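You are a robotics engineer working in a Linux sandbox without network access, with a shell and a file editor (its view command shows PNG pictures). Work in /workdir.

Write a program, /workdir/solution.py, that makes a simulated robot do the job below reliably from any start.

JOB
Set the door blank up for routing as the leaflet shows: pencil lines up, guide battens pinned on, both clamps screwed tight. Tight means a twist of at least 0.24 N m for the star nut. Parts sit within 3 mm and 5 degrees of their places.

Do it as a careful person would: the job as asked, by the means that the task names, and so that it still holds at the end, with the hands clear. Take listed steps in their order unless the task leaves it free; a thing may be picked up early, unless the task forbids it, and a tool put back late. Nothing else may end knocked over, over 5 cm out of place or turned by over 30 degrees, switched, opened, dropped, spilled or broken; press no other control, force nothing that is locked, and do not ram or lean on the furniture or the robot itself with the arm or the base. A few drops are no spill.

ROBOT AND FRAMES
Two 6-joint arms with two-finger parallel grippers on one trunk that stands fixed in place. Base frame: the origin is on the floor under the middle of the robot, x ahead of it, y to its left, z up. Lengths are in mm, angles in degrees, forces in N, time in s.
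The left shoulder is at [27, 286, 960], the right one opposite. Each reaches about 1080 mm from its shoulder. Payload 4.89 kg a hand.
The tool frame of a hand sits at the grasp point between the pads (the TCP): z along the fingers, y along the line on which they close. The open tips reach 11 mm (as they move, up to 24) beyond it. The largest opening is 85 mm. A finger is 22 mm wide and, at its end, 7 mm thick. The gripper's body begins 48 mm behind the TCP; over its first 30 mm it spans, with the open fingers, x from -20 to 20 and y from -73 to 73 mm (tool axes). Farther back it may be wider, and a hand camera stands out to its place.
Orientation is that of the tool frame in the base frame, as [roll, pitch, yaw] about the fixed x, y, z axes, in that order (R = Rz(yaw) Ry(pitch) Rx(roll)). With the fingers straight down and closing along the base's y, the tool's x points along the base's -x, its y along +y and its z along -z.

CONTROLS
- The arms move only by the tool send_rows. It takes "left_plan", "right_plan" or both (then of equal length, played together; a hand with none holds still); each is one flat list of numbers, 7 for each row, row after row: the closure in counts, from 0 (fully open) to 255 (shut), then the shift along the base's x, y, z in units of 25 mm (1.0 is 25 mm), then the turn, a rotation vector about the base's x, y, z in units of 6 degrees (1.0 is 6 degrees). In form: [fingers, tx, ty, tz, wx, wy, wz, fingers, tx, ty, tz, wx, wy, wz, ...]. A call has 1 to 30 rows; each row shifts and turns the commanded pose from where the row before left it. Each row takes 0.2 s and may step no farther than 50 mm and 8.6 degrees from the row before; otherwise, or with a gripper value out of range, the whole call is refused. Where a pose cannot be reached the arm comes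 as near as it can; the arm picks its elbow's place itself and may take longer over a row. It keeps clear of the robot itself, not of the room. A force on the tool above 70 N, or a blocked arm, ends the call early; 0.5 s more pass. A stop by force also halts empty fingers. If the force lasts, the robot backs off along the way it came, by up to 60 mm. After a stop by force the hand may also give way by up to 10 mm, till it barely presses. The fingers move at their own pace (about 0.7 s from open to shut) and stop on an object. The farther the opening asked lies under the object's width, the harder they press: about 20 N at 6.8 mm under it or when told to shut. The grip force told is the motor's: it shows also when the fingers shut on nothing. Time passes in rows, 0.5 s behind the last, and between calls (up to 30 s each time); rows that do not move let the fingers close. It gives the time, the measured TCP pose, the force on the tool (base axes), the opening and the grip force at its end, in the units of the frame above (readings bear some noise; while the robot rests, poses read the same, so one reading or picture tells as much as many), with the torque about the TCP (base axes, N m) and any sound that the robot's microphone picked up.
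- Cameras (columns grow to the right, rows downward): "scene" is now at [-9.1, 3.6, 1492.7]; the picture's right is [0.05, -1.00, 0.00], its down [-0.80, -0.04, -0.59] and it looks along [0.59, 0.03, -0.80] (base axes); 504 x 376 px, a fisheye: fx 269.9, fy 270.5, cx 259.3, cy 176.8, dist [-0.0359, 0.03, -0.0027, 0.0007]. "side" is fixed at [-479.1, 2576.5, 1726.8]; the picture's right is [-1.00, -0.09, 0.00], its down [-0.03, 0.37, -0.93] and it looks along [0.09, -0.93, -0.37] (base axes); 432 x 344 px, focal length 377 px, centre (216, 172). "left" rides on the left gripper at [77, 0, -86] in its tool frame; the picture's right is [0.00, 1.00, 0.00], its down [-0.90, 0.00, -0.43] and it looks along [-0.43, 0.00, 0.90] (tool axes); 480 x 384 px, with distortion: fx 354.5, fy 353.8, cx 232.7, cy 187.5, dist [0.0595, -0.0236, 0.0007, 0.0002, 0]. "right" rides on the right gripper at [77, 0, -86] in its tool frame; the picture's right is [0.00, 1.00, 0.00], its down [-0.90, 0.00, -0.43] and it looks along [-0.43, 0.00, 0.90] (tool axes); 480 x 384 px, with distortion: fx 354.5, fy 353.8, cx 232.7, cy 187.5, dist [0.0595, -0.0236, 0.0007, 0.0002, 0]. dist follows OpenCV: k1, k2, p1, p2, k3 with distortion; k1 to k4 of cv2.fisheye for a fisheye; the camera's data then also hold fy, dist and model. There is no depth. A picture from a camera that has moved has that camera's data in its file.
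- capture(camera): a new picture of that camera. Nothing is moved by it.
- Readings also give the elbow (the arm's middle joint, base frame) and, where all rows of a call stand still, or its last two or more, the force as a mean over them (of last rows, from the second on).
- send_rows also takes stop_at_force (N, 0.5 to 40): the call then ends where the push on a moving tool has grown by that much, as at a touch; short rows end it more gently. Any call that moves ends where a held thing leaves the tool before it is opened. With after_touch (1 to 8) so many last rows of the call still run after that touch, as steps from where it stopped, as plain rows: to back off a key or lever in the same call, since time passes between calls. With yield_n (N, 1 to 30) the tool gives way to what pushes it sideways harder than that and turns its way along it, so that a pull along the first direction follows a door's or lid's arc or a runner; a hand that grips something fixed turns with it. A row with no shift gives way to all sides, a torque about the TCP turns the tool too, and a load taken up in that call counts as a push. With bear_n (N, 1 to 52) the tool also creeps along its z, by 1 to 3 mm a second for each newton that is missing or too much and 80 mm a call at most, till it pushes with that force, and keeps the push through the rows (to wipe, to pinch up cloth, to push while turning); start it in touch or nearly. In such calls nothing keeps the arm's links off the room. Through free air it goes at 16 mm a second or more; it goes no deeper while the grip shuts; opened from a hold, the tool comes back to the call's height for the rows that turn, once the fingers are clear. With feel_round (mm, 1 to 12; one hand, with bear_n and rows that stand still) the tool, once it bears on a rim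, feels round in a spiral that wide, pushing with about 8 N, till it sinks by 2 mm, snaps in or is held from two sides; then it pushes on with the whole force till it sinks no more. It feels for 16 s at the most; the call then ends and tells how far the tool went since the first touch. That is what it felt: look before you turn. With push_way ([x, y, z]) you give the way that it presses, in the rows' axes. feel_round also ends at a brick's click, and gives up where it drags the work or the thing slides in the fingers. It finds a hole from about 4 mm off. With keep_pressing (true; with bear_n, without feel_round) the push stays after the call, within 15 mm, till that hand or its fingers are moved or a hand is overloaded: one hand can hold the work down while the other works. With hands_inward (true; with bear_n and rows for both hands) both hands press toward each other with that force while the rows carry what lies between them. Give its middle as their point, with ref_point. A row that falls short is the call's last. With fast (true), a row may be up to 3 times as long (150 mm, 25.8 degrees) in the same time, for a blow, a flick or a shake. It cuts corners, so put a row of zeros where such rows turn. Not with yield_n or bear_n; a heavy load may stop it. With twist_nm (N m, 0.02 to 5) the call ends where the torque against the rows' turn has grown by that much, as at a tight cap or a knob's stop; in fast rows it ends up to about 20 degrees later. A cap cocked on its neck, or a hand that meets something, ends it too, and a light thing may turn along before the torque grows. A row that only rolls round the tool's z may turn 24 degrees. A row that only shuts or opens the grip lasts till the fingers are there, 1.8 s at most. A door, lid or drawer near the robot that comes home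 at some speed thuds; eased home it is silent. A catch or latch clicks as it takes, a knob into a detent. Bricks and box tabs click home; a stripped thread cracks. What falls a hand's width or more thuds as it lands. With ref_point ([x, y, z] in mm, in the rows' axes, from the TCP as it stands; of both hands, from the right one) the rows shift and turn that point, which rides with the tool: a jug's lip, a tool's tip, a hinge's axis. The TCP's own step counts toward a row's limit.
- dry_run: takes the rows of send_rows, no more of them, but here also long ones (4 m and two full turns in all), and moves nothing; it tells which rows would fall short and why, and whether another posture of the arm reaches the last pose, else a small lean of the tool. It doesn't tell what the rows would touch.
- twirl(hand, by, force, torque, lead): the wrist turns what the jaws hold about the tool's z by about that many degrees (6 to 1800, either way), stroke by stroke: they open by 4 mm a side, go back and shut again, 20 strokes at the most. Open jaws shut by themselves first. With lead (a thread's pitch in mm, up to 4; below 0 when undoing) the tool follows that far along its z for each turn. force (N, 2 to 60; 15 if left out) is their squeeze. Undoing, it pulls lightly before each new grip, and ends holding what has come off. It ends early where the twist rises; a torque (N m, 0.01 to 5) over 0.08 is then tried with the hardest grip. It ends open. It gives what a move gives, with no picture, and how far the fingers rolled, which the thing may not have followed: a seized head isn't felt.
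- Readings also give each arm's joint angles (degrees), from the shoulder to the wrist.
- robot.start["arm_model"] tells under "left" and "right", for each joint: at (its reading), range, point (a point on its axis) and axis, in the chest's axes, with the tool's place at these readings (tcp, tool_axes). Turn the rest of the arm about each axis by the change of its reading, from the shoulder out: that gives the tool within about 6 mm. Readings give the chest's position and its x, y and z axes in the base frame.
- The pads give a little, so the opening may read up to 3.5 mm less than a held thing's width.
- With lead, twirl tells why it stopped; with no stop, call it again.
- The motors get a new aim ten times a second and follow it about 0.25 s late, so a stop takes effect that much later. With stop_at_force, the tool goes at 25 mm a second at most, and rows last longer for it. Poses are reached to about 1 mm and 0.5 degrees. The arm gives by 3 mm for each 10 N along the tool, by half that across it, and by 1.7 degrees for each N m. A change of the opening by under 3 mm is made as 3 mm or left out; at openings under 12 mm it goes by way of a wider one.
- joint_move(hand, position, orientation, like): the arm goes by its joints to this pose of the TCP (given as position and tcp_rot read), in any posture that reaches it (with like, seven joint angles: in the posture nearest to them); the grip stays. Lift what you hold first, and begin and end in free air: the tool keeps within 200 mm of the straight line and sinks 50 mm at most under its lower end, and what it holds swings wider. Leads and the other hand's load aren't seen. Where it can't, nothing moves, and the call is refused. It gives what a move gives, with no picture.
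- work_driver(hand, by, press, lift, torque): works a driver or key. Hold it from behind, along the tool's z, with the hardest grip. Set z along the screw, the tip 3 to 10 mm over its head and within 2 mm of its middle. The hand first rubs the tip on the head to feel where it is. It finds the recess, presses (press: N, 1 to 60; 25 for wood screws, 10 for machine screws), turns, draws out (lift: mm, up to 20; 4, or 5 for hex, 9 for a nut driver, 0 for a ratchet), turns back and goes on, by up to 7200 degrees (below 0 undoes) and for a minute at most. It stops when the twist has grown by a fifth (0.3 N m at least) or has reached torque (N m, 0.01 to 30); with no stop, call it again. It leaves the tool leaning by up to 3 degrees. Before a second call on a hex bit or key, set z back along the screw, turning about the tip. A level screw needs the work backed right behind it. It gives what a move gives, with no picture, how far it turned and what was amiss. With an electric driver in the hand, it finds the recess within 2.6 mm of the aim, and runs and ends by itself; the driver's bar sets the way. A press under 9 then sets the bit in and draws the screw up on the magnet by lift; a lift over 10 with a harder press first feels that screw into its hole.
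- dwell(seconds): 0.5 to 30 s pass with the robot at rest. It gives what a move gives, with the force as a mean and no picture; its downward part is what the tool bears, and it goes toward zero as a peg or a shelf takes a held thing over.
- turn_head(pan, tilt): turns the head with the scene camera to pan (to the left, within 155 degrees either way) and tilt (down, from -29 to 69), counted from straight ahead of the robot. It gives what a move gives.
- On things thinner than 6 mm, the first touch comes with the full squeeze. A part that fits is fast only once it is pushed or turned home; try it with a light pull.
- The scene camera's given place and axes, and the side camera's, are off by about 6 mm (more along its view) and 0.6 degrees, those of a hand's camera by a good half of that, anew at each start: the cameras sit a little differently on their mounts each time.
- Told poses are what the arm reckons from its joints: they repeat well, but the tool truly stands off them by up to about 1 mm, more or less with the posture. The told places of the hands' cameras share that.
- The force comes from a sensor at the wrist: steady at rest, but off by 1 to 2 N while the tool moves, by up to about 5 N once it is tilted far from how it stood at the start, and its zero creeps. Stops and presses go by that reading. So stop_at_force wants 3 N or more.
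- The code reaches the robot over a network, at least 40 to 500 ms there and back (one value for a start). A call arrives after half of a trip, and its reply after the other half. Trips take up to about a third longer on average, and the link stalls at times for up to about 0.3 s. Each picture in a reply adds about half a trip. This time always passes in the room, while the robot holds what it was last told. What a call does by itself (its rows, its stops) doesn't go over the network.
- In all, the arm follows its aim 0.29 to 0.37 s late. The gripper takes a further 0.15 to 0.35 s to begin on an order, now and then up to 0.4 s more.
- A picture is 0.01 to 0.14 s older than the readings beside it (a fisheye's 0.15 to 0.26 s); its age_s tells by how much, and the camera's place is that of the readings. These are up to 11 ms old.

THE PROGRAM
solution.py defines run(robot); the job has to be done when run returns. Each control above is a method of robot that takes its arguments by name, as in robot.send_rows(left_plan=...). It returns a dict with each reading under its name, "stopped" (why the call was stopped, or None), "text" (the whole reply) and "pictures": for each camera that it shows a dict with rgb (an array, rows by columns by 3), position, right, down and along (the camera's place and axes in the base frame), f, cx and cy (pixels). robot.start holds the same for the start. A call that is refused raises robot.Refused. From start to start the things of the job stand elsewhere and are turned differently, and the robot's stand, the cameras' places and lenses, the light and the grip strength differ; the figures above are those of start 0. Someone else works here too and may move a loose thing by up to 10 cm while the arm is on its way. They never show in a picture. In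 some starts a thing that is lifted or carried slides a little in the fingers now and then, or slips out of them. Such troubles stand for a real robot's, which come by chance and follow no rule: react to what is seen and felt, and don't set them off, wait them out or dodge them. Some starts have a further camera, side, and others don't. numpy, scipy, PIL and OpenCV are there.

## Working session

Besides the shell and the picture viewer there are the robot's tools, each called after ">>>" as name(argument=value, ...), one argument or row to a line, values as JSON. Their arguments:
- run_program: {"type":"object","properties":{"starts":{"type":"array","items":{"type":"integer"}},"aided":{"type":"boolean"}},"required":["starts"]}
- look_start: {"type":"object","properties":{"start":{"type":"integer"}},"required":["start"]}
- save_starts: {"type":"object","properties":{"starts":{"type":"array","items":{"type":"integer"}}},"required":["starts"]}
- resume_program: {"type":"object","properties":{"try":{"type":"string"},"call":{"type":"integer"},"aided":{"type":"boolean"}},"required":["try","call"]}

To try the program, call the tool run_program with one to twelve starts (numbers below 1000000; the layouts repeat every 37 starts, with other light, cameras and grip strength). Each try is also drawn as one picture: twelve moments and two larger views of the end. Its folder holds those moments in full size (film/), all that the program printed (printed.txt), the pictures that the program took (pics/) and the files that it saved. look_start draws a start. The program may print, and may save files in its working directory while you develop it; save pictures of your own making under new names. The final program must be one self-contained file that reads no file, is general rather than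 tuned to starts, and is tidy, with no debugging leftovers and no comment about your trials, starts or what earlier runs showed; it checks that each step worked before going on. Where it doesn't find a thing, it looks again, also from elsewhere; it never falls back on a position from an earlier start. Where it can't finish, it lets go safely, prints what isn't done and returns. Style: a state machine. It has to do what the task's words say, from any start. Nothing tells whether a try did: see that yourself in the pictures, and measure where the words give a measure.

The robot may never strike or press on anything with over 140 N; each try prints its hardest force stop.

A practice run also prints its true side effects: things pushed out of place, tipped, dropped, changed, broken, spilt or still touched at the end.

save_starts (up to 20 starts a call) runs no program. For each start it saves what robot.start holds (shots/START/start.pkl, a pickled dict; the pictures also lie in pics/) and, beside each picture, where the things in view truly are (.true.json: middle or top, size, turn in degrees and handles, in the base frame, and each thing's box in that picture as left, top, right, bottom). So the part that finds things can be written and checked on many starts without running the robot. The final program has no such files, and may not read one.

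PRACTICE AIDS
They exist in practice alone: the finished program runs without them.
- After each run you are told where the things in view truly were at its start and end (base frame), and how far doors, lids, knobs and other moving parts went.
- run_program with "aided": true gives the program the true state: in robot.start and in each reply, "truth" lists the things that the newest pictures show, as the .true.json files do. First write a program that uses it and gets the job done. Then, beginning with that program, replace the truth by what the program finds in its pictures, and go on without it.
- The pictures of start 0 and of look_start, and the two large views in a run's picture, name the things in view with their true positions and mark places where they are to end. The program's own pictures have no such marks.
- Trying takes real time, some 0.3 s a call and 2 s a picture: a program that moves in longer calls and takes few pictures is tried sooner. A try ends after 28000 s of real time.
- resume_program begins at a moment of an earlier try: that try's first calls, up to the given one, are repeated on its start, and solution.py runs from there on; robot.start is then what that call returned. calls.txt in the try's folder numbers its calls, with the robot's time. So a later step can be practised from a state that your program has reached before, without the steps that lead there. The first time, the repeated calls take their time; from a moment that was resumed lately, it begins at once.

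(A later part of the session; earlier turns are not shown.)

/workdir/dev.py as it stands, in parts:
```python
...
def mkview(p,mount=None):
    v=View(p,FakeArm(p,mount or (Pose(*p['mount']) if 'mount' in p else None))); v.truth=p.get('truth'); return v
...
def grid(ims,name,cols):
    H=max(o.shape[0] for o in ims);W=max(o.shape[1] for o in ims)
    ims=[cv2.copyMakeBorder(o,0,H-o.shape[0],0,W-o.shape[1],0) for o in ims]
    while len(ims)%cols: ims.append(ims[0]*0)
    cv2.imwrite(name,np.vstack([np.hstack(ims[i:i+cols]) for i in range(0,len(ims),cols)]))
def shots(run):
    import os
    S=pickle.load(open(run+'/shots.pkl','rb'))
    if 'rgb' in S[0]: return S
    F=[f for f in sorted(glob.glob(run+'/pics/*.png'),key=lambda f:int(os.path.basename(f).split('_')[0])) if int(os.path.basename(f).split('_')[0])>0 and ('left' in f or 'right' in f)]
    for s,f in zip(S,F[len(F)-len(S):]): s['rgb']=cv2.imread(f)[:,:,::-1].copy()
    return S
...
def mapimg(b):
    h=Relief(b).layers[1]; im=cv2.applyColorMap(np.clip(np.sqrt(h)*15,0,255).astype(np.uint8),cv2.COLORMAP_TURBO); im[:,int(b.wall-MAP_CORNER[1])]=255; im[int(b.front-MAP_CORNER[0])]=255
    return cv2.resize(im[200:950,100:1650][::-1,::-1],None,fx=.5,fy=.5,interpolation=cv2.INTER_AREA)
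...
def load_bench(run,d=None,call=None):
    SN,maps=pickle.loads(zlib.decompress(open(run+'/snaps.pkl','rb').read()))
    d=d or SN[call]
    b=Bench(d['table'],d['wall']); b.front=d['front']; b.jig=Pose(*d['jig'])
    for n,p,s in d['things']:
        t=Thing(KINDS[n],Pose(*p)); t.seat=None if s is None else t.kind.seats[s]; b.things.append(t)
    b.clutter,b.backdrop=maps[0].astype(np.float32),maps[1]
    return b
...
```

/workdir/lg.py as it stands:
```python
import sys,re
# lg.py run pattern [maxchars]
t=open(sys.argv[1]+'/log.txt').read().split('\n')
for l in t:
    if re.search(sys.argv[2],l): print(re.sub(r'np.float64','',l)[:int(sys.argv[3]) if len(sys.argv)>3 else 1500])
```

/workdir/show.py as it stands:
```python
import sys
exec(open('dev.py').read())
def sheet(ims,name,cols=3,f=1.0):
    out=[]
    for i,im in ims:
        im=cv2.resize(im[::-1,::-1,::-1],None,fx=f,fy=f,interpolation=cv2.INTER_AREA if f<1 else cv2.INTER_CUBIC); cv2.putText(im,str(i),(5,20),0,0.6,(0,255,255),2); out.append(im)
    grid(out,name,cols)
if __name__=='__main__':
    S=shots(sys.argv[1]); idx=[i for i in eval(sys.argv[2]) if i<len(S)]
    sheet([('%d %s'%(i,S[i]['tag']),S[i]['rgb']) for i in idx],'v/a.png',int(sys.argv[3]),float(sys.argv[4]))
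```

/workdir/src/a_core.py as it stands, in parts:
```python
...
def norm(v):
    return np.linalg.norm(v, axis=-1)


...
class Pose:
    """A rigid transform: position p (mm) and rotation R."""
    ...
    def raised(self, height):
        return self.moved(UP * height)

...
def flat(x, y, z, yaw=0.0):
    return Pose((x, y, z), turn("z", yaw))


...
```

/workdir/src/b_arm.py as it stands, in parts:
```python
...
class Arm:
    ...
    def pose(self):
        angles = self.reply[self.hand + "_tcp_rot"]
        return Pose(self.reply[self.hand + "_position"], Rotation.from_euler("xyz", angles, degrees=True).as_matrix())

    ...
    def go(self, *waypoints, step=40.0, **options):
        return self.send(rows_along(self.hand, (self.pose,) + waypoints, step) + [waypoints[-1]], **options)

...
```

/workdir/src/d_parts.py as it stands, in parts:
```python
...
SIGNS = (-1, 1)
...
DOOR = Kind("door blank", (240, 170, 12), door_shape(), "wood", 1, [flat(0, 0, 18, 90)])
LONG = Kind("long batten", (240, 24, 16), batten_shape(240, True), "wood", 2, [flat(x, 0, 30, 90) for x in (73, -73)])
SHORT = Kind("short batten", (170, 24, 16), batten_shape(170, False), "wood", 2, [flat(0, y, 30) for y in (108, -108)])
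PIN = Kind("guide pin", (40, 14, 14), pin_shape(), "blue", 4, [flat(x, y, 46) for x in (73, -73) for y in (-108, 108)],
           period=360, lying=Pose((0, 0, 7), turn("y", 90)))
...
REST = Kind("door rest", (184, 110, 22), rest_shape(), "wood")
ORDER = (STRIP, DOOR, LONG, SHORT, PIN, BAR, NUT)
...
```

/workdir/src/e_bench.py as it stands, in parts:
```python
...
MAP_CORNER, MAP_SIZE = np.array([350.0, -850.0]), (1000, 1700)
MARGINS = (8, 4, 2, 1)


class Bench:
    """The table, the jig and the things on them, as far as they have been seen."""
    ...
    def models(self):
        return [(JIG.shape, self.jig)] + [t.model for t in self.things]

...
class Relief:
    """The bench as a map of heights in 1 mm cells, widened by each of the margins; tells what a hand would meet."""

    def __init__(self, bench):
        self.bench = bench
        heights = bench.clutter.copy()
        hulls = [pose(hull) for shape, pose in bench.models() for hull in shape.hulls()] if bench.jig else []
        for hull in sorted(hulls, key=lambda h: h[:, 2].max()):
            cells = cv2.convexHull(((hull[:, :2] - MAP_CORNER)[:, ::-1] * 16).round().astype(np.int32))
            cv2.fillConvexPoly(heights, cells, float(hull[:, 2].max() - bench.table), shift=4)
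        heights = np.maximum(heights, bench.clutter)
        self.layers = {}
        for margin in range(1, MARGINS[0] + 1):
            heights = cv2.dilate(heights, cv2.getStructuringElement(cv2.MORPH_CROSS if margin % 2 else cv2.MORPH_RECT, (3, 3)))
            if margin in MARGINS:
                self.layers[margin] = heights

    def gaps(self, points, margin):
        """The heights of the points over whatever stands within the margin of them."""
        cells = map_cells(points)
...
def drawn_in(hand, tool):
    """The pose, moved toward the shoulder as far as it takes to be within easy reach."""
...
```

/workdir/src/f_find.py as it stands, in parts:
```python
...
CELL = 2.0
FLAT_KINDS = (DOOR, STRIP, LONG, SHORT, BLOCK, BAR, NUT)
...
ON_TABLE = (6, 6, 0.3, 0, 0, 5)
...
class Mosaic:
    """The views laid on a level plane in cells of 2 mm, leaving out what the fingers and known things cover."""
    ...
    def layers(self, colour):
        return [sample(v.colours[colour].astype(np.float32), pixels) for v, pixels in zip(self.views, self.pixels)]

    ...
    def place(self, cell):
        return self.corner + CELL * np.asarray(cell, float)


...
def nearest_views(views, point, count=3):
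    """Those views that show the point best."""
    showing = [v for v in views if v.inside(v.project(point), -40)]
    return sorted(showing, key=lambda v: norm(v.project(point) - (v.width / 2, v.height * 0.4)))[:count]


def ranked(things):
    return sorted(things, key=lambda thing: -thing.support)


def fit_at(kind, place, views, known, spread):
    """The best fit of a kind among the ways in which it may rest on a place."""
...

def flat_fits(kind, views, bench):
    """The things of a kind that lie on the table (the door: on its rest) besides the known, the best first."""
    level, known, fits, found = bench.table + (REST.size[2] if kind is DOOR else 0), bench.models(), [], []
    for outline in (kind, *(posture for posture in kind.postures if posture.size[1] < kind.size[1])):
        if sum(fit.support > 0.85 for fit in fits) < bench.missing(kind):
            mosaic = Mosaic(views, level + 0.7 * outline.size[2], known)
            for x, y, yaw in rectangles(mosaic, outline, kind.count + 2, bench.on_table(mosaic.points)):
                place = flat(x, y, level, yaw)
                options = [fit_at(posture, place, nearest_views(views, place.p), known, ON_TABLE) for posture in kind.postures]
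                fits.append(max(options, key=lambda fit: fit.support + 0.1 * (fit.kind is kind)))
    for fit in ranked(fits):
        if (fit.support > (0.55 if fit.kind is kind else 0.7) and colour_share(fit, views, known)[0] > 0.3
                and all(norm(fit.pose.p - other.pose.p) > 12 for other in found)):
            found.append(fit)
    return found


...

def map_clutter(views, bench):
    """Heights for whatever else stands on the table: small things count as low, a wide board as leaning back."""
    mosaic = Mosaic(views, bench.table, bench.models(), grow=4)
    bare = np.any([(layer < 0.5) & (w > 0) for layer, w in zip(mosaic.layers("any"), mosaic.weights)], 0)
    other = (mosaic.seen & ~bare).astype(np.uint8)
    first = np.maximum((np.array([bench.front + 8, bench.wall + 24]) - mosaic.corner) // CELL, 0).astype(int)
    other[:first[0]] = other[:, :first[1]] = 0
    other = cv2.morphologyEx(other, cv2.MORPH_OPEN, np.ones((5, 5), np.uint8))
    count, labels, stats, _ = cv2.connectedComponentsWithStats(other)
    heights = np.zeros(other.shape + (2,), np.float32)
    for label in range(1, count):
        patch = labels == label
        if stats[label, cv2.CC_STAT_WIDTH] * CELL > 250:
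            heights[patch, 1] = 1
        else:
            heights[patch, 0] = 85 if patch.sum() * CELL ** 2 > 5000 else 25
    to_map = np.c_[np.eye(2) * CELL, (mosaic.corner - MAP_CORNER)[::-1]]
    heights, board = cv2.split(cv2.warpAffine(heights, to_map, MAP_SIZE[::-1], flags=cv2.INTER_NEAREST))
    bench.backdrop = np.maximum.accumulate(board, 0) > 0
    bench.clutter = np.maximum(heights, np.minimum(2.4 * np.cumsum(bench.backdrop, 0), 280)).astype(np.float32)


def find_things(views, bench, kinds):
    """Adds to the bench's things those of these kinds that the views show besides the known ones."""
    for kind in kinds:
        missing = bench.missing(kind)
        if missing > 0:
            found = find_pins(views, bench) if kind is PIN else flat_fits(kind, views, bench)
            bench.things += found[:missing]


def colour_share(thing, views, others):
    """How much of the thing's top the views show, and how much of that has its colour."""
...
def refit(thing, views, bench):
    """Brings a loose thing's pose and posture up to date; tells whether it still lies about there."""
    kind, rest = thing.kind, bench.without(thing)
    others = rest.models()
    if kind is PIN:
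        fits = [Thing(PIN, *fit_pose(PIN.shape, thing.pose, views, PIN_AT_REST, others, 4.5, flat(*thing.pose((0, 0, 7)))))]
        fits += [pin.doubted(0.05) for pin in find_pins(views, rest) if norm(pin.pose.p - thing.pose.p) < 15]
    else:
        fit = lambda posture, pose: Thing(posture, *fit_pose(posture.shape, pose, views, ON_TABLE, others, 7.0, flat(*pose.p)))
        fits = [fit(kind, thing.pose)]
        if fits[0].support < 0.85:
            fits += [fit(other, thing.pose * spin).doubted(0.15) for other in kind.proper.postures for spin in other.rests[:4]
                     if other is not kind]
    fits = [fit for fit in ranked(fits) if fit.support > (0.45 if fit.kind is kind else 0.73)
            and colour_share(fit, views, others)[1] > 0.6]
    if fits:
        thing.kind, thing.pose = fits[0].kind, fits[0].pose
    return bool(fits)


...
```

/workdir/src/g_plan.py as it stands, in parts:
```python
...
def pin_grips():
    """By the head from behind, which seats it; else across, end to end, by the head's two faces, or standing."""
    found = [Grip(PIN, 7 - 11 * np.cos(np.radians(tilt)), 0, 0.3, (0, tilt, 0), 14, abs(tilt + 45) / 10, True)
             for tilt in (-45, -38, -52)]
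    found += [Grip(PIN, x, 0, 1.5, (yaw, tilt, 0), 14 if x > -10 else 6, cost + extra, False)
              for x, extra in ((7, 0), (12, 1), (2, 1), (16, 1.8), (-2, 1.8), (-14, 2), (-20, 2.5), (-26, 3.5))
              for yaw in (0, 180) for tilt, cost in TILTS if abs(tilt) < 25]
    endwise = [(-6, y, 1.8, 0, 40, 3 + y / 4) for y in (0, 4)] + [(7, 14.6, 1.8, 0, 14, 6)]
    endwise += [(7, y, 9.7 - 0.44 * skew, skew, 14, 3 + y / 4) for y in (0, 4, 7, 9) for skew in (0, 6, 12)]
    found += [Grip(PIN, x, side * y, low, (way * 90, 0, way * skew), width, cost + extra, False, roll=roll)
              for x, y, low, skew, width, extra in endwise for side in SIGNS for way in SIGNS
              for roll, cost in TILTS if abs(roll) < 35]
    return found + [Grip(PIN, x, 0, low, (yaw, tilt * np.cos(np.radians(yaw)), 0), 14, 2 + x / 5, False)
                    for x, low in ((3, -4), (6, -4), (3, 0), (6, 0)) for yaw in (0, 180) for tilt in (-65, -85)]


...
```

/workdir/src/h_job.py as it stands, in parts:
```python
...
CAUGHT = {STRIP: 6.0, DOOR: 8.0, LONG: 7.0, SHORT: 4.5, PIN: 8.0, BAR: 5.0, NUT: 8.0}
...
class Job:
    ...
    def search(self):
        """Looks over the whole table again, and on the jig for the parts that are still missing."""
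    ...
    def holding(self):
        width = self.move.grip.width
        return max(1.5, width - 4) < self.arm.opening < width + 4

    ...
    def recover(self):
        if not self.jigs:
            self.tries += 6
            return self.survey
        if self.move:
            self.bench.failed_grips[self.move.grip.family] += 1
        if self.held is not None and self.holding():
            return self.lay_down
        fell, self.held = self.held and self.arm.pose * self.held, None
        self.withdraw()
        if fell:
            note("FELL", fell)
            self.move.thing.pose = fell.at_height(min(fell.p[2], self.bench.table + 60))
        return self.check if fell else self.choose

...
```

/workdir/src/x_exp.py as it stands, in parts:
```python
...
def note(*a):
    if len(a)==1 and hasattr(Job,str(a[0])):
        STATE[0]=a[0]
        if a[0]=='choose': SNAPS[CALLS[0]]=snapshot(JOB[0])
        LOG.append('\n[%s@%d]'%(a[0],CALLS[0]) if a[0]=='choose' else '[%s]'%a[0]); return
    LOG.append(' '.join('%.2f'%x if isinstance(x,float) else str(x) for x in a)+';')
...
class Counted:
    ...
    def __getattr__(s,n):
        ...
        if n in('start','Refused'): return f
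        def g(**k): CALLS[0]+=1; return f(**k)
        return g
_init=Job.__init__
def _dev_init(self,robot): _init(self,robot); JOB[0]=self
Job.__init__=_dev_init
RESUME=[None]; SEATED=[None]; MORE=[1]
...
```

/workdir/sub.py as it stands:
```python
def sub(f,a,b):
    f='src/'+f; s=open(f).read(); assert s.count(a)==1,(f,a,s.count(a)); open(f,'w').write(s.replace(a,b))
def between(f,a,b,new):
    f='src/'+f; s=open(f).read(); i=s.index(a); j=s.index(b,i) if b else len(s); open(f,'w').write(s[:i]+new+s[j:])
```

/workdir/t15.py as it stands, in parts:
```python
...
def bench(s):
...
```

View /workdir/v/a.png

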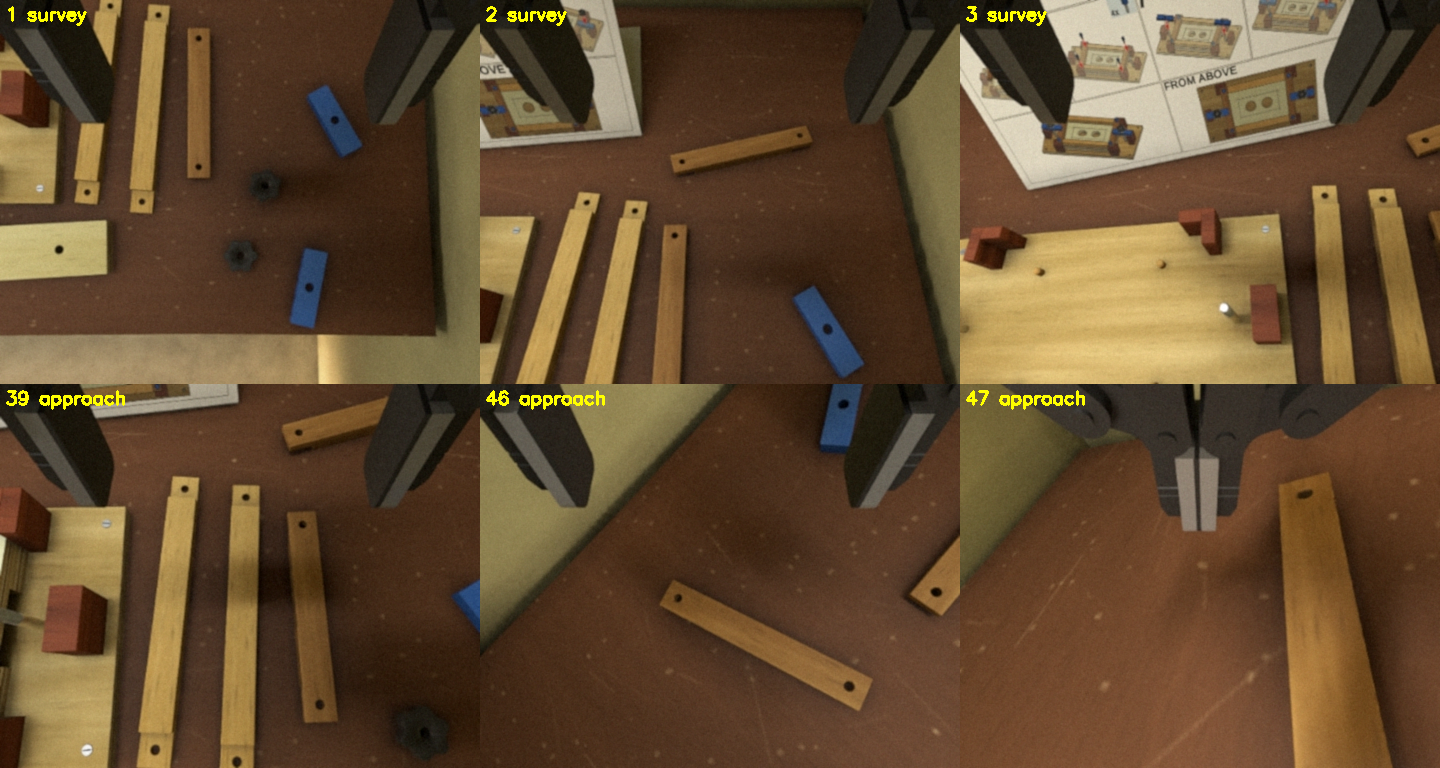

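```bash
cd /workdir && grep -n -i "force\|stop" runs/033_start208/calls.txt | head -5; head -3 runs/033_start208/calls.txt; python3 - <<'EOF'
import re
for R,pat in (('208',r'missed|shove'),('210',r'would not go'),('207',r'stopped on'),('202',r'stopped on')):
    print('=====',R)
    for l in open('runs/033_start%s/log.txt'%R).read().split('\n'):
        if re.search(pat,l): print(l[:1300 if R=='210' else 520]); 
EOF
```

```text
1 2.8 s send_rows
2 6.9 s send_rows
3 7.1 s capture
===== 208
[choose@295] left guide pin at (723.6, 95.2, 747.4; yaw -99.89, lean 90.00) 0 [-9.89 -0. 0. ] cost 7.2 None; [approach] #84; #85; guide pin at (725.2, 95.3, 747.5; yaw -99.93, lean 90.00) [0.19 -0.58 -0.02] [-9.93 8. 0. ] 25; [grasp] at [-0. 0. 0.][0.21 0.06 0.06]; width 0.00 [0. 1.6 1.5]; SETBACK the grip on the guide pin missed ; [recover] 
[choose@305] left guide pin at (725.2, 95.3, 747.5; yaw -99.93, lean 90.00) 0 [-9.93 -0. 0. ] cost 7.5 None; [approach] #86; #87; guide pin at (724.3, 92.3, 747.6; yaw -95.41, lean 90.00) [0.24 -0.16 0.1 ] [-5.41 -0. 0. ] 32; [grasp] at [-0.3 0.1 0.3][0. -0. -0.29]; width 0.00 [0.1 2.9 8.4]; SETBACK the grip on the guide pin missed ; [recover] 
[choose@315] left guide pin at (724.3, 92.3, 747.6; yaw -95.41, lean 90.00) 0 [-5.41 15. 0. ] cost 7.5 None; [approach] #88; #89; guide pin at (724.5, 92.1, 747.6; yaw -95.42, lean 90.00) [0.15 0.01 -0.05] [-5.42 -0. 0. ] 32; [grasp] at [0.4 0.7 0.3][-0.19 0.12 -0.18]; width 0.00 [0.2 4.4 10.8]; SETBACK the grip on the guide pin missed ; [recover] 
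[choose@325] left guide pin at (724.5, 92.1, 747.6; yaw -95.42, lean 90.00) 0 [-5.42 -0. 0. ] cost 7.7 None; [approach] #90; #91; guide pin at (724.9, 91.7, 747.6; yaw -95.15, lean 90.00) [0.09 0.07 0.03] [-5.15 -0. 0. ] 32; [grasp] at [0.1 -0.1 -0.3][0.18 -0.22 -0.15]; width 0.00 [-0.1 2.2 8.8]; SETBACK the grip on the guide pin missed ; [recover] 
[choose@335] right guide pin at (724.9, 91.7, 747.6; yaw -95.15, lean 90.00) 0 [174.85 -0. 0. ] cost 7.8 None; [approach] #92; guide pin at (724.5, 91.9, 747.6; yaw -95.31, lean 90.00) [0. 0. 0.] [174.69 -0. 0. ] 32; [grasp] at [-0.1 -0. 0.1][0.09 -0.11 0.01]; width 0.00 [0.6 2.8 8. ]; SETBACK the grip on the guide pin missed ; [recover] 
===== 210
[choose@175] right short batten at (934.0, -501.3, 740.2; yaw 40.06, lean 0.00) 0 [-139.94 -0. 0. ] cost 0.9 (0.0, -108.0, 30.0; yaw 0.00, lean 0.00); [approach] #57; #58; short batten at (934.6, -501.1, 739.7; yaw 39.98, lean 0.00) [0.07 0.27 -0.14] [-140.02 -0. 0. ] 42.00; [grasp] at [0. -0.1 -0.2][0.16 0.27 0.32]; width 23.90 [-0.9 -0.1 -0.5]; [carry] #59; in hand [-0.6 -0.5 -0.2][-0.26 0.25 0.12] 1.00; [seat] #60; in hand [0.4 -0.1 -0.4][-0.11 -0.37 -0.17] 0.98; jig [-0.4 0.2 -0.1][0. 0. 0.05] 0.96; 6 True [0.1 -0.3 0.1][-0.07 0.27 -0.17] [-0.2 0.6 -0.8]; 0 False [0.2 0.3 6.3][0.13 0.07 -0.07] [-0.3 -0.7 -0.8]; felt None [0.2 -0.2 6.1][0.03 0.07 0.13] [-1.2 0.1 5.3]; 0 False [0.2 -0.1 6.2][-0.07 0.07 0.13] [-0.4 0.2 0.1]; felt None [0.1 -0.3 6.3][0.03 -0.43 0.13] [-0.7 0.7 5.7]; 0 False [0.4 -0.3 6.1][0.03 -0.03 0.13] [-1. -0.4 0.8]; #61; in hand [-0.6 0.2 1. ][0.02 0.81 -0.03] 0.96; miss [-0.19 0.36 6.01] [0.06 0.56 8.24]; CAUGHT; #62; in hand [0.2 0.1 0.2][-0.03 -0.38 0.12] 0.94; jig [-0.3 0. -0.1][0. 0. 0.05] 0.95; 6 True [-0.1 0.1 1.3][-0.08 0.19 -0.08] [-0.3 0.9 2.7]; felt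 None [0.4 -0.2 1.3][0.12 -0.01 0.22] [-0.6 -0.1 5.2]; 6 True [0.6 -0.3 1.3][0.12 -0.01 0.22] [-0.6 -0.1 6.8]; felt None [0.3 -0.5 1.4][-0.19 -0.21 0.02] [2.4 1.1 5.2]; 6 True [-0.1 -0.5 1.2][0.02 -0.01
[choose@233] right short batten at (666.8, -159.1, 740.0; yaw 89.93, lean 0.00) 0 [89.93 8. 0. ] cost 0.8 (0.0, -108.0, 30.0; yaw 0.00, lean 0.00); [approach] #70; #71; short batten at (666.6, -159.2, 740.0; yaw 89.91, lean 0.00) [-0.04 -0.04 0.18] [89.91 8. 0. ] 42.00; [grasp] at [-0.2 -0.2 -0. ][0. 0.1 -0.09]; width 23.90 [-0.5 -0.1 0.4]; [carry] #72; in hand [-0.1 0.4 -0.7][-0.26 0.01 0.03] 0.84; [seat] #73; in hand [-0.7 -0.1 0.8][0.05 -0.37 -0.1 ] 0.96; jig [-0.3 0.2 -0.2][0. 0. 0.03] 0.92; 6 True [0.4 -0. 1.4][0.06 0.29 -0.36] [0.2 0.7 1.3]; felt None [-0.6 -0.1 1.3][0.06 -0.01 0.14] [-0.9 -0.3 4.6]; 6 True [0.2 -0. 1.4][0.06 0.09 0.14] [-1.7 -0.2 6.1]; felt None [0.3 -0.7 1.5][0.06 -0.11 -0.16] [-1.1 -1.1 5.6]; 6 True [0.5 -0.5 1.3][-0.04 0.19 -0.07] [-0.6 -2.6 7. ]; #74; in hand [0.2 0.1 0.3][-0.1 -0.21 0.12] 0.98; miss [0.52 -2.48 7.38] [0.55 -2.38 7.53]; CAUGHT; #75; in hand [0. -0.1 -0.3][-0.18 0.18 -0.09] 0.95; jig [-0. -0.1 -0.4][0. 0. 0.03] 0.92; 6 True [-0.1 -0.1 1.5][0.28 0.55 0.34] [-0.3 0.8 1.5]; felt None [0.2 -0.2 1.8][0.08 -0.35 0.12] [-0.3 -0.6 5. ]; 6 True [0.8 -0.3 1.6][0.08 0.15 -0.18] [-0.8 -0.2 6.5]; felt None [-0.1 0.2 1.7][-0.42 -0.25 0.15] [0.7 -2.2 4. ]; 6 True [0.3 -0.1 1.3][0.08 0.45 -0.28] [-1.6 -0.4 6.6]; #76; in hand [0. -0.1 -0.1][-0.01 0.09 -
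===== 207
[choose@58] left backing strip at (679.5, 70.2, 740.5; yaw 93.93, lean 0.00) 0 [-86.07 8. 0. ] cost 1.1 (-57.0, 0.0, 0.0; yaw 90.00, lean 0.00); [approach] #22; #23; backing strip at (679.4, 70.4, 740.1; yaw 93.89, lean 0.00) [0.22 0.51 -0.1 ] [-86.11 8. 0. ] 74.00; [grasp] at [0.3 0.1 -0.4][0.1 0.01 0.11]; width 56.00 [0.7 0.9 0.6]; [carry] #24; in hand [-0. -0.1 -0.4][-0.22 0.02 -0.11] 1.00; stopped in row 9 (left hand): the held thing left the tool; the commanded pose is now the measured one [0.1 0. 1. ][-0.22 0
[choose@357] right short batten at (666.2, 79.4, 740.4; yaw 90.00, lean 0.00) 0 [90. -0. 0.] cost 0.6 (0.0, -108.0, 30.0; yaw 0.00, lean 0.00); [approach] #101; #102; short batten at (666.2, 79.4, 739.7; yaw 90.42, lean 0.00) [0.24 -0.11 -0.37] [90.42 -0. 0. ] 42.00; [grasp] at [-0.2 0.1 0.4][-0. 0.1 0.08]; width 24.00 [0.4 0.8 -0.2]; [carry] #103; in hand [-0. 0.4 -0.3][0.11 0.1 -0.04] 0.98; stopped in row 7 (right hand): the held thing left the tool; the commanded pose is now the measured one [-86.6 119.2 10.2][0
===== 202
[choose@258] left guide pin at (689.0, 424.3, 747.5; yaw 148.60, lean 90.00) 0 [148.6 -45. 0. ] cost 0.4 (73.0, -108.0, 46.0; yaw 0.00, lean 0.00); [approach] #74; #75; guide pin at (688.9, 424.2, 747.5; yaw 150.22, lean 90.00) [0.08 0.34 -0.02] [150.22 -45. -0. ] 32; [grasp] at [0.7 -0.1 -0.5][-0.11 -0.05 -0.09]; width 14.30 [-0.6 -2.2 1.5]; [carry] stopped in row 18 (left hand): the held thing left the tool; the commanded pose is now the measured one [-123.2 319. -28.3][-25.29 49.4 88.22] []; SETBACK the left arm
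```

```bash
cd /workdir && python3 - <<'EOF'
import re,glob,collections
T=collections.defaultdict(lambda:[0,0])
for f in glob.glob('runs/0[12][0-9]_*/log.txt')+glob.glob('runs/03*/log.txt'):
    if int(f[5:8])<18: continue
    for l in open(f).read().split('\n'):
        m=re.search(r'guide pin at \(([^;]*); yaw ([-\d.]+), lean ([\d.]+)\) \[[^\]]*\] \[([^\]]*)\] ([\d.]+); \[grasp\](.*)',l)
        if not m: continue
        yaw=float(m[2]); st=[float(v) for v in m[4].split()]; d=abs((st[0]-yaw+90)%180-90); op=float(m[5])
        kind='endwise' if d>45 else 'across'
        if float(m[3])<80: kind='leaning'
        w=re.search(r'width ([\d.]+)',m[6]); ok='missed' not in m[6]
        key=(kind,'wide' if op>40 else 'narrow',abs(round(st[2]/3)*3) if kind=='endwise' else abs(st[1])>30)
        T[key][0]+=ok; T[key][1]+=1
for k in sorted(T,key=str): print(k,T[k])
EOF
python3 lg.py runs/033_start208 "choose@345" 900; grep -o "stopped[^;]*;" runs/033_start208/log.txt | head -5; python3 show.py runs/033_start208 '[85,87,89]' 3 1.0
```

```text
('across', 'narrow', False) [39, 39]
('across', 'narrow', True) [154, 157]
('endwise', 'narrow', 0) [21, 41]
('endwise', 'narrow', 33) [1, 1]
('endwise', 'wide', 0) [8, 8]
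[choose@345] left guide pin at (724.5, 91.9, 747.6; yaw -95.31, lean 90.00) 0 [-5.31 8. 0. ] cost 7.9 None; [approach] #93; #94; guide pin at (725.3, 92.8, 747.5; yaw -94.78, lean 90.00) [0. -0.14 0.03] [-4.78 8. 0. ] 32; [grasp] at [-0.1 0.4 -0.5][-0.07 0.41 0.07]; width 14.00 [0.4 0.6 1.2]; [lay_down] 
```

View /workdir/v/a.png

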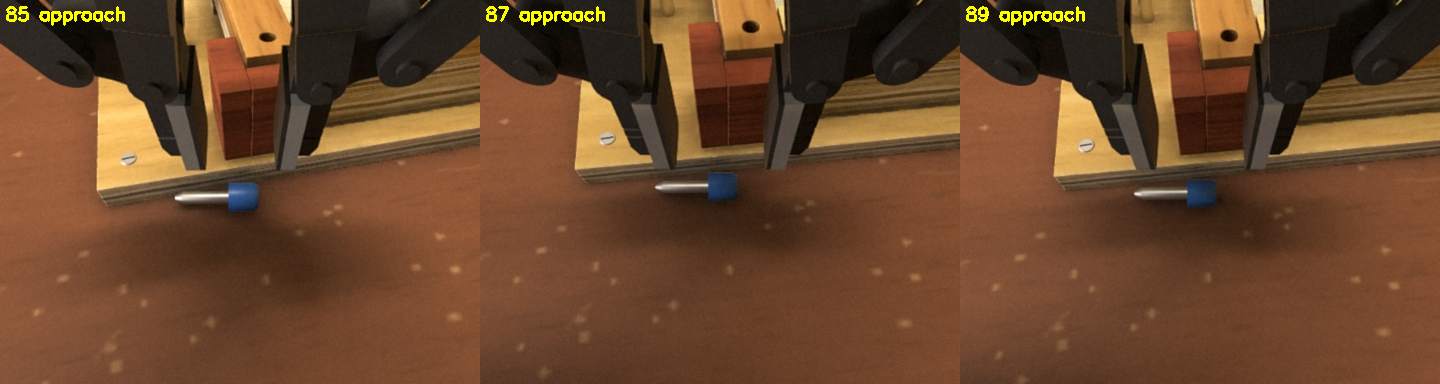

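```bash
cd /workdir && python3 - <<'EOF'
import re
for l in open('runs/033_start210/log.txt').read().split('\n')[4:14]:
    print(l[:150],'...',' '.join(re.findall(r'(?:SIGHT|KNOCKED|SETBACK|CAUGHT|miss )[^;]*;',l))[:900]); print()
EOF
python3 show.py runs/033_start210 '[60,61,66,67,74,80]' 3 1.0
```

```text
[choose@102] right long batten at (908.0, -329.2, 739.6; yaw 179.02, lean 0.00) 0 [-0.98 8. 0. ] cost 1.4 (73.0, 0.0, 30.0; yaw 90.00, lean 0.00); [ap ... miss [-0.6 -1.36 -2.12] [-0.2 -0.43 2.31]; SIGHT long batten 0 [0.6 -0.8 -1.1][0.24 -0.21 0. ] [0.99];

[choose@125] right long batten at (861.1, -277.2, 739.8; yaw 1.92, lean 0.00) 0 [1.92 8. 0. ] cost 1.4 (-73.0, 0.0, 30.0; yaw 90.00, lean 0.00); [appr ... miss [0.67 -0.01 -0.9 ] [0.76 0.7 -0.6 ]; SIGHT long batten 0 [-0. 0.1 -0.5][0.12 -0.4 -0.21] [0.99]; SIGHT long batten 0 [0.6 -0.7 -0.6][0.05 0.27 -0.06] [1.];

[choose@147] right short batten at (927.6, -378.5, 739.5; yaw 0.94, lean 0.00) 0 [0.94 -0. 0. ] cost 0.5 (0.0, 108.0, 30.0; yaw 0.00, lean 0.00); [app ... miss [-0.4 -1.01 -1.56] [-0.16 0.37 -0.9 ]; SIGHT short batten 0 [-0.6 -0.7 -0.7][-0.45 -0.01 -0.58] [0.95]; SIGHT long batten 0 [0.4 -1.3 -0.1][0.09 0.35 0.01] [0.93]; SIGHT long batten 0 [1. -0.1 -0.2][-0.14 -0.22 0.75] [0.97];

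[choose@175] right short batten at (934.0, -501.3, 740.2; yaw 40.06, lean 0.00) 0 [-139.94 -0. 0. ] cost 0.9 (0.0, -108.0, 30.0; yaw 0.00, lean 0.00); ... miss [-0.19 0.36 6.01] [0.06 0.56 8.24]; CAUGHT; miss [-1.14 -0.91 -2.95] [0.45 -0. 8.65]; CAUGHT; miss [-0.05 -1.95 7.17] [-0. -1.79 7.53]; CAUGHT; SETBACK the short batten would not go into its seat ; SIGHT long batten 0 [0.8 0.4 -1.1][0.03 -0.18 -0.02] [0.99]; SIGHT long batten 0 [0.5 0.6 -1.2][-0.17 -0.33 0.58] [0.98]; SIGHT short batten 0 [0.6 0.4 -0.6][0.09 -0.08 -0.09] [0.94]; SIGHT short batten 0 (666.8, -159.1, 740.0; SIGHT long batten 0 [0.8 0.6 -0.6][0.03 0.11 0.52] [0.99];

[choose@233] right short batten at (666.8, -159.1, 740.0; yaw 89.93, lean 0.00) 0 [89.93 8. 0. ] cost 0.8 (0.0, -108.0, 30.0; yaw 0.00, lean 0.00); [a ... miss [0.52 -2.48 7.38] [0.55 -2.38 7.53]; CAUGHT; miss [-0.03 -3.11 6.13] [0.32 -1.78 7.77]; CAUGHT; miss [-0.23 -2.15 7.3 ] [-0.2 -2.06 7.5 ]; CAUGHT; SETBACK the short batten would not go into its seat ; SIGHT long batten 0 [1.6 0.9 -3. ][0.02 -0.51 0.01] [1.]; SIGHT long batten 0 [2. 0.8 -2.5][0.26 -0.64 1.27] [0.98]; KNOCKED 4.85; SIGHT short batten 0 (665.7, -159.2, 739.5;

[choose@283] left short batten at (839.6, 68.1, 785.3; yaw -0.11, lean 0.00) 0 [-0.11 -0. 0. ] cost 3.8 None; [approach] #83; #84; short batten at (84 ... 

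[choose@297] left long batten at (769.1, -38.6, 783.0; yaw 91.21, lean 0.69) 0 [-88.79 -0.25 0.65] cost 0.6 (-73.0, 0.0, 30.0; yaw 90.00, lean 0.00);  ... miss [-0.7 -1.37 -1.08] [-0.53 -0.33 0.68]; SIGHT long batten 0 [-0.5 0.4 -0.6][-0.08 -0.48 0.02] [0.99]; SIGHT long batten 0 [0.8 0.6 -0.8][-0.02 0.2 0.02] [1.];

[choose@319] left short batten at (665.9, -159.4, 739.5; yaw 90.37, lean 0.00) 0 [-89.63 -0. 0. ] cost 0.6 (0.0, 108.0, 30.0; yaw 0.00, lean 0.00); [a ... miss [1.05 -0.68 -1.11] [1.17 -0.29 -0.31]; SIGHT short batten 0 [0.4 -0.5 -0.4][-0.53 0.16 -0.09] [0.97]; SIGHT long batten 0 [0.5 -0.5 -1.1][0.32 0.55 0.04] [1.]; SIGHT long batten 0 [-0.8 0.1 -2.2][1.13 -0.56 -0.27] [1.];

[choose@343] right short batten at (666.1, 79.9, 740.4; yaw -90.00, lean 0.00) 0 [90. -0. 0.] cost 0.6 (0.0, -108.0, 30.0; yaw 0.00, lean 0.00); [appr ... miss [0.3 0.31 0.2 ] [0.43 0.63 1.27]; SIGHT short batten 0 [0.4 3.9 4.1][0.42 32.76 -176.33] [0.75 0.94]; SIGHT long batten 0 [-0.3 0.5 -1.1][-0.31 -1.2 -0.08] [0.97];

[choose@368] right short batten at (840.1, -143.6, 789.3; yaw -179.40, lean 21.05) 0 [0.6 0.39 21.05] cost 0.8 (0.0, -108.0, 30.0; yaw 0.00, lean 0.00 ... miss [0.72 -0.28 -1.09] [0.87 0.25 0.1 ]; SIGHT short batten 0 [0.1 -0.1 -0.8][-0.28 -0.18 0.07] [0.92]; SIGHT long batten 0 [0.7 0.2 -0.2][0.42 0.06 0.02] [1.]; SIGHT long batten 0 [-0.2 0.6 -0.3][0.13 -1.06 -0.12] [1.];
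```

View /workdir/v/a.png

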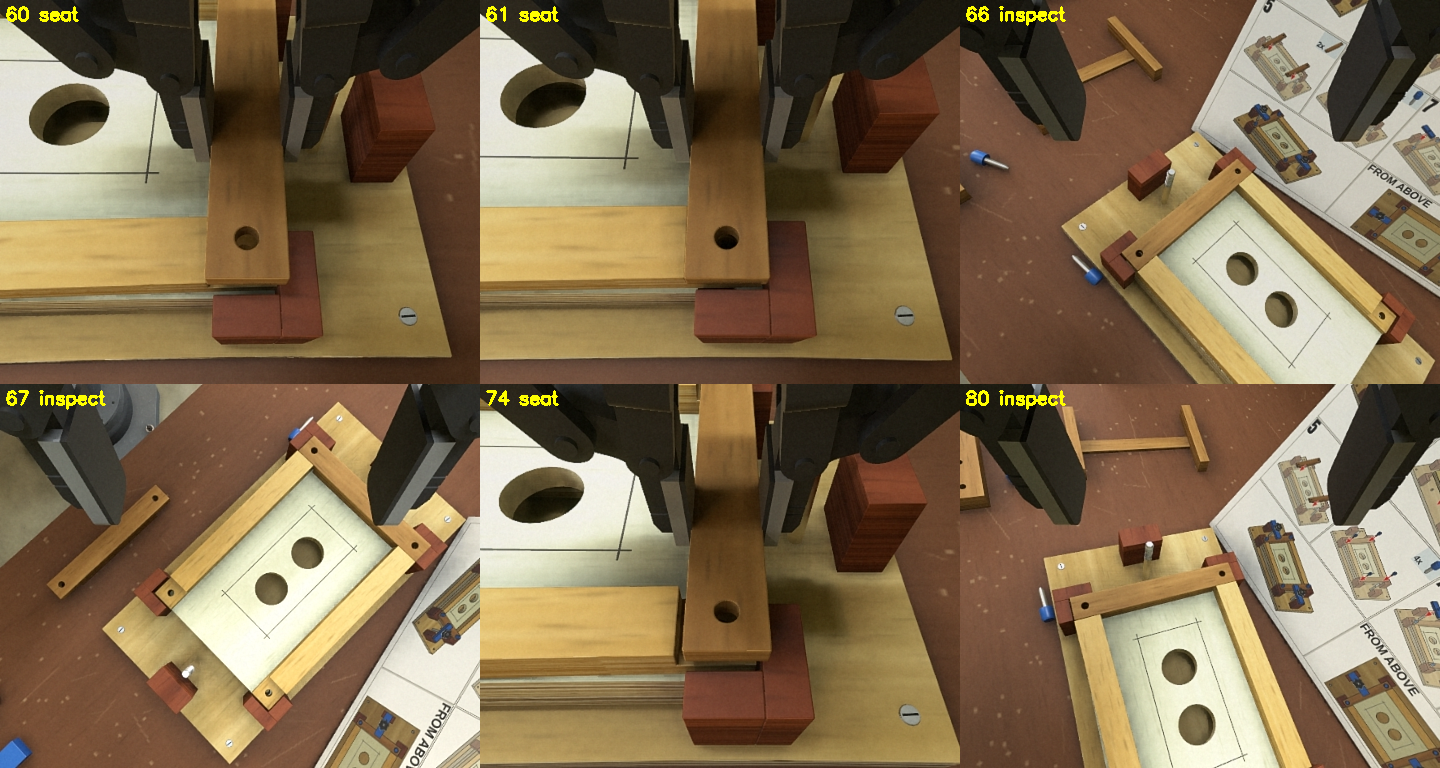

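```bash
cd /workdir && cat > e1.py <<'EOF'
from sub import *
between('f_find.py','def map_clutter','def find_things','''def patches(mask, size):
    """The connected patches of a mask, leaving out whatever is narrower than so many cells."""
    count, labels = cv2.connectedComponents(cv2.morphologyEx(mask, cv2.MORPH_OPEN, np.ones((size, size), np.uint8)))
    return (labels == label for label in range(1, count))


def map_clutter(views, bench):
    """Heights for whatever else stands on the table: small things count as low, a wide board as leaning back.

    Pictures printed on the board may have the table's colour, so the gaps in it are filled."""
    mosaic = Mosaic(views, bench.table, bench.models(), grow=4)
    bare = np.any([(layer < 0.5) & (w > 0) for layer, w in zip(mosaic.layers("any"), mosaic.weights)], 0)
    other = (mosaic.seen & ~bare).astype(np.uint8)
    first = np.maximum((np.array([bench.front + 8, bench.wall + 24]) - mosaic.corner) // CELL, 0).astype(int)
    other[:first[0]] = other[:, :first[1]] = 0
    heights, board = np.zeros((2,) + other.shape, np.float32)
    for patch in patches(other, 5):
        heights[patch] = 85 if patch.sum() * CELL ** 2 > 5000 else 25
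    for patch in patches(cv2.morphologyEx(other, cv2.MORPH_CLOSE, np.ones((4, 4), np.uint8)), 5):
        if patch.any(0).sum() * CELL > 250:
            cv2.fillConvexPoly(board, cv2.convexHull(np.argwhere(patch)[:, ::-1].astype(np.int32)), 1)
    to_map = np.c_[np.eye(2) * CELL, (mosaic.corner - MAP_CORNER)[::-1]]
    heights, board = (cv2.warpAffine(layer, to_map, MAP_SIZE[::-1], flags=cv2.INTER_NEAREST) for layer in (heights, board))
    bench.backdrop = np.maximum.accumulate(board, 0) > 0
    bench.clutter = np.where(bench.backdrop, np.minimum(2.4 * np.cumsum(bench.backdrop, 0), 280), heights).astype(np.float32)


''')
sub('e_bench.py','''                self.layers[margin] = heights
''','''                self.layers[margin] = heights
        berth = cv2.dilate(bench.clutter * bench.backdrop, np.ones((2 * LEAFLET_BERTH + 1,) * 2, np.uint8))
        self.layers[MARGINS[0]] = np.maximum(heights, berth)
''')
sub('e_bench.py','''MARGINS = (8, 4, 2, 1)
''','''MARGINS = (8, 4, 2, 1)
LEAFLET_BERTH = 20
''')
sub('e_bench.py','''widened by each of the margins; tells what a hand would meet."""
''','''widened by each of the margins; tells what a hand would meet.

    The widest margin is the one for travelling; it is wider still round the leaflet, which topples easily."""
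''')
sub('h_job.py','''        if self.held is not None and self.holding():
            return self.lay_down
''','''        if self.held is not None and self.holding():
            self.arm.go(drawn_in(self.arm.hand, self.arm.pose.raised(15)), step=12.0)
            return self.lay_down
''')
sub('f_find.py','''def flat_fits(kind''','''def rival_support(fit, views, known):
    """A batten that has fallen over looks much like the other kind: how well that fits at either of its ends."""
    rival = {LONG: SHORT, SHORT: LONG}.get(fit.kind.proper)
    if rival is None or fit.kind in ORDER:
        return 0.0
    shift = (LONG.size[0] - SHORT.size[0]) / 2
    return max(fit_at(rival, fit.pose * flat(side * shift, 0, 0), views, known, ON_TABLE).support for side in SIGNS)


def flat_fits(kind''')
sub('f_find.py','''    level, known, fits, found = bench.table + (REST.size[2] if kind is DOOR else 0), bench.models(), [], []
''','''    level, known, fits, found = bench.table + (REST.size[2] if kind is DOOR else 0), bench.models(), [], []
    merit = lambda fit: fit.support + 0.1 * (fit.kind is kind)
''')
sub('f_find.py','''                options = [fit_at(posture, place, nearest_views(views, place.p), known, ON_TABLE) for posture in kind.postures]
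                fits.append(max(options, key=lambda fit: fit.support + 0.1 * (fit.kind is kind)))
    for fit in ranked(fits):
''','''                near = nearest_views(views, place.p)
                best = max((fit_at(posture, place, near, known, ON_TABLE) for posture in kind.postures), key=merit)
                if best.support > rival_support(best, near, known) + 0.03:
                    fits.append(best)
    for fit in sorted(fits, key=merit, reverse=True):
''')
sub('f_find.py','''            and colour_share(fit, views, others)[1] > 0.6]
    if fits:''','''            and colour_share(fit, views, others)[1] > 0.6 and rival_support(fit, views, others) < fit.support + 0.15]
    if fits:''')
sub('g_plan.py','''    endwise += [(7, y, 9.7 - 0.44 * skew, skew, 14, 3 + y / 4) for y in (0, 4, 7, 9) for skew in (0, 6, 12)]
''','''    endwise += [(7, y, 9.7 - 0.44 * skew, skew, 14, cost + y / 4) for y in (0, 4, 7, 9)
                for skew, cost in ((0, 5), (6, 1), (12, -1))]
''')
sub('x_exp.py','''        def g(**k): CALLS[0]+=1; return f(**k)
''','''        def g(**k):
            CALLS[0]+=1; r=f(**k); st=r.get('stopped') or ''
            if st and 'stop_at_force' not in k and n!='twirl' or '70' in st: note('STOPPED@%d'%CALLS[0],st[:130])
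            return r
''')
EOF
python3 e1.py && ./build.sh src/x_exp.py && cat > t62.py <<'EOF'
exec(open('dev.py').read())
import sys,time
ims=[]
for R in sorted(glob.glob(sys.argv[1])):
    S=shots(R); SN,maps=pickle.loads(zlib.decompress(open(R+'/snaps.pkl','rb').read()))
    if not SN: continue
    old=load_bench(R,call=min(SN)); mounts=SN[min(SN)]['mounts']
    idx=[i for i,s in enumerate(S) if s['tag']=='survey'][-14:][:8]
    V=[mkview(S[i],Pose(*mounts[S[i]['cam']])) for i in idx]
    b=Bench(old.table,old.wall); b.front,b.jig=old.front,old.jig; t0=time.time()
    for kinds in (FLAT_KINDS,(PIN,)): find_things(V,b,kinds); map_clutter(V,b)
    d=[(t.kind.name,t.kind.proper.postures.index(t.kind),t.pose.p[:2].round().tolist()) for t in b.things if not any(o.kind is t.kind and norm(o.pose.p-t.pose.p)<3 for o in old.things)]
    print(R,len(old.things),len(b.things),'%.0fs'%(time.time()-t0),d,flush=True)
    im=mapimg(b); cv2.putText(im,R.split('start')[1],(5,25),0,.8,(255,255,255),2); ims.append(cv2.resize(im,None,fx=.55,fy=.55,interpolation=cv2.INTER_AREA))
grid(ims,'v/a.png',4)
EOF
python3 t62.py 'runs/0[23][93]_*'
```

```text
2234 solution.pyTraceback (most recent call last):
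  File "/workdir/t62.py", line 11, in <module>
    for kinds in (FLAT_KINDS,(PIN,)): find_things(V,b,kinds); map_clutter(V,b)
                                      ~~~~~~~~~~~^^^^^^^^^^^
  File "src/f_find.py", line 286, in find_things
    found = find_pins(views, bench) if kind is PIN else flat_fits(kind, views, bench)
                                                        ~~~~~~~~~^^^^^^^^^^^^^^^^^^^^
  File "src/f_find.py", line 110, in flat_fits
    mosaic = Mosaic(views, level + 0.7 * outline.size[2], known)
  File "src/f_find.py", line 20, in __init__
    rim = np.vstack([v.on_level([(0, 0), (v.width, 0), (0, v.height), (v.width, v.height)], z) for v in views])
    return _nx.concatenate(arrs, 0, dtype=dtype, casting=casting)
           ~~~~~~~~~~~~~~~^^^^^^^^^^^^^^^^^^^^^^^^^^^^^^^^^^^^^^^
ValueError: need at least one array to concatenate
```

View /workdir/v/a.png

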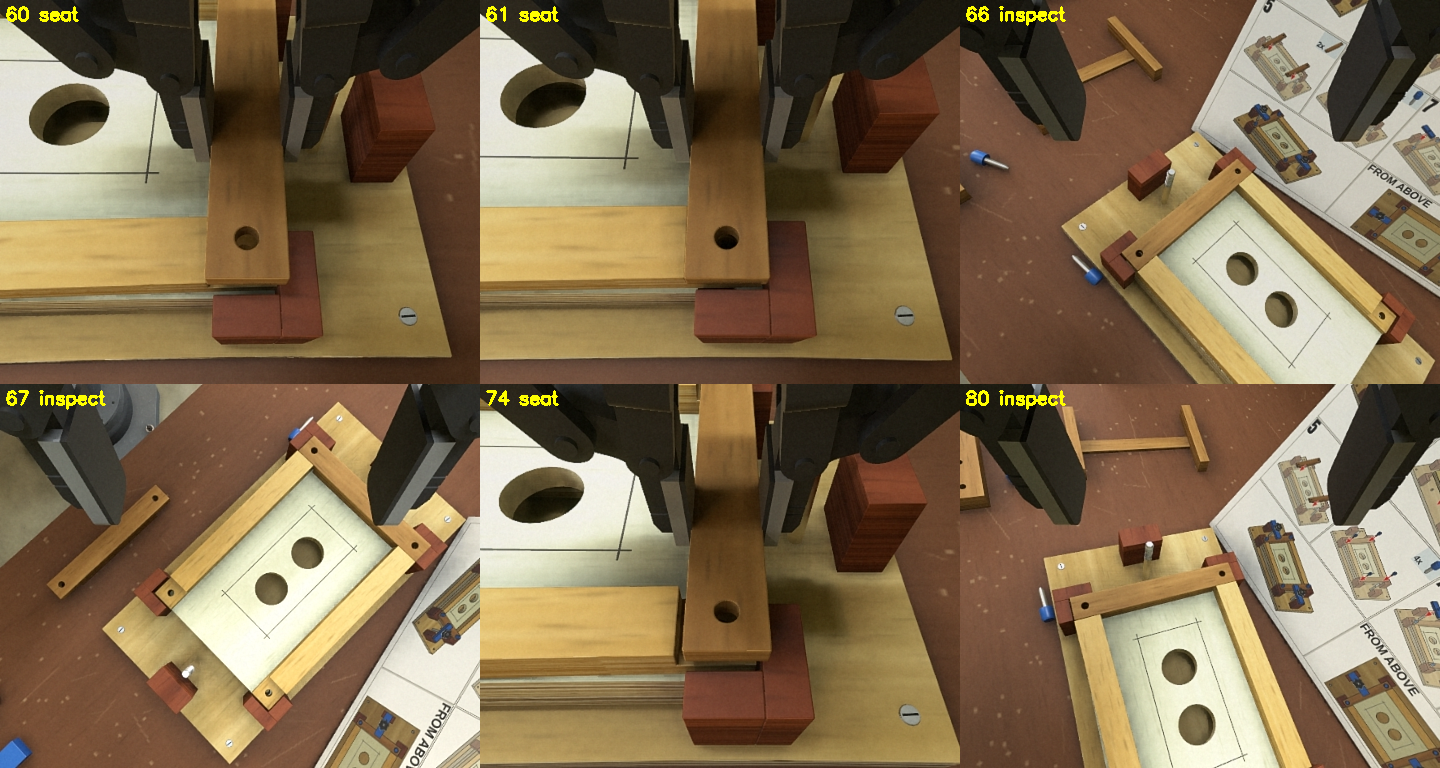

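```bash
cd /workdir && sed -i "s/for R in sorted(glob.glob(sys.argv\[1\])):/for R in [r for g in sys.argv[1:] for r in sorted(glob.glob(g))]:/" t62.py && rm v/a.png && python3 t62.py 'runs/033_*' 'runs/029_*'
```

```text
runs/033_start200 16 16 12s []
runs/033_start201 16 16 11s []
runs/033_start202 16 16 13s []
runs/033_start203 16 16 12s []
runs/033_start204 16 16 11s []
runs/033_start205 16 16 13s []
runs/033_start206 16 16 13s []
runs/033_start207 16 16 14s []
runs/033_start208 16 16 15s []
runs/033_start209 16 16 12s []
runs/033_start210 16 16 12s [('guide pin', 0, [725.0, 273.0])]
runs/033_start211 15 16 12s [('long batten', 0, [855.0, -276.0]), ('short batten', 0, [1031.0, -461.0])]
runs/029_start111 16 16 12s []
runs/029_start113 16 16 13s []
runs/029_start115 16 16 17s []
runs/029_start118 16 16 16s []
runs/029_start121 16 16 16s []
runs/029_start126 16 16 14s []
runs/029_start130 16 16 11s []
runs/029_start132 16 16 13s []
runs/029_start143 16 16 11s []
runs/029_start145 16 16 11s []
runs/029_start146 16 16 13s []
runs/029_start147 16 16 13s []
```

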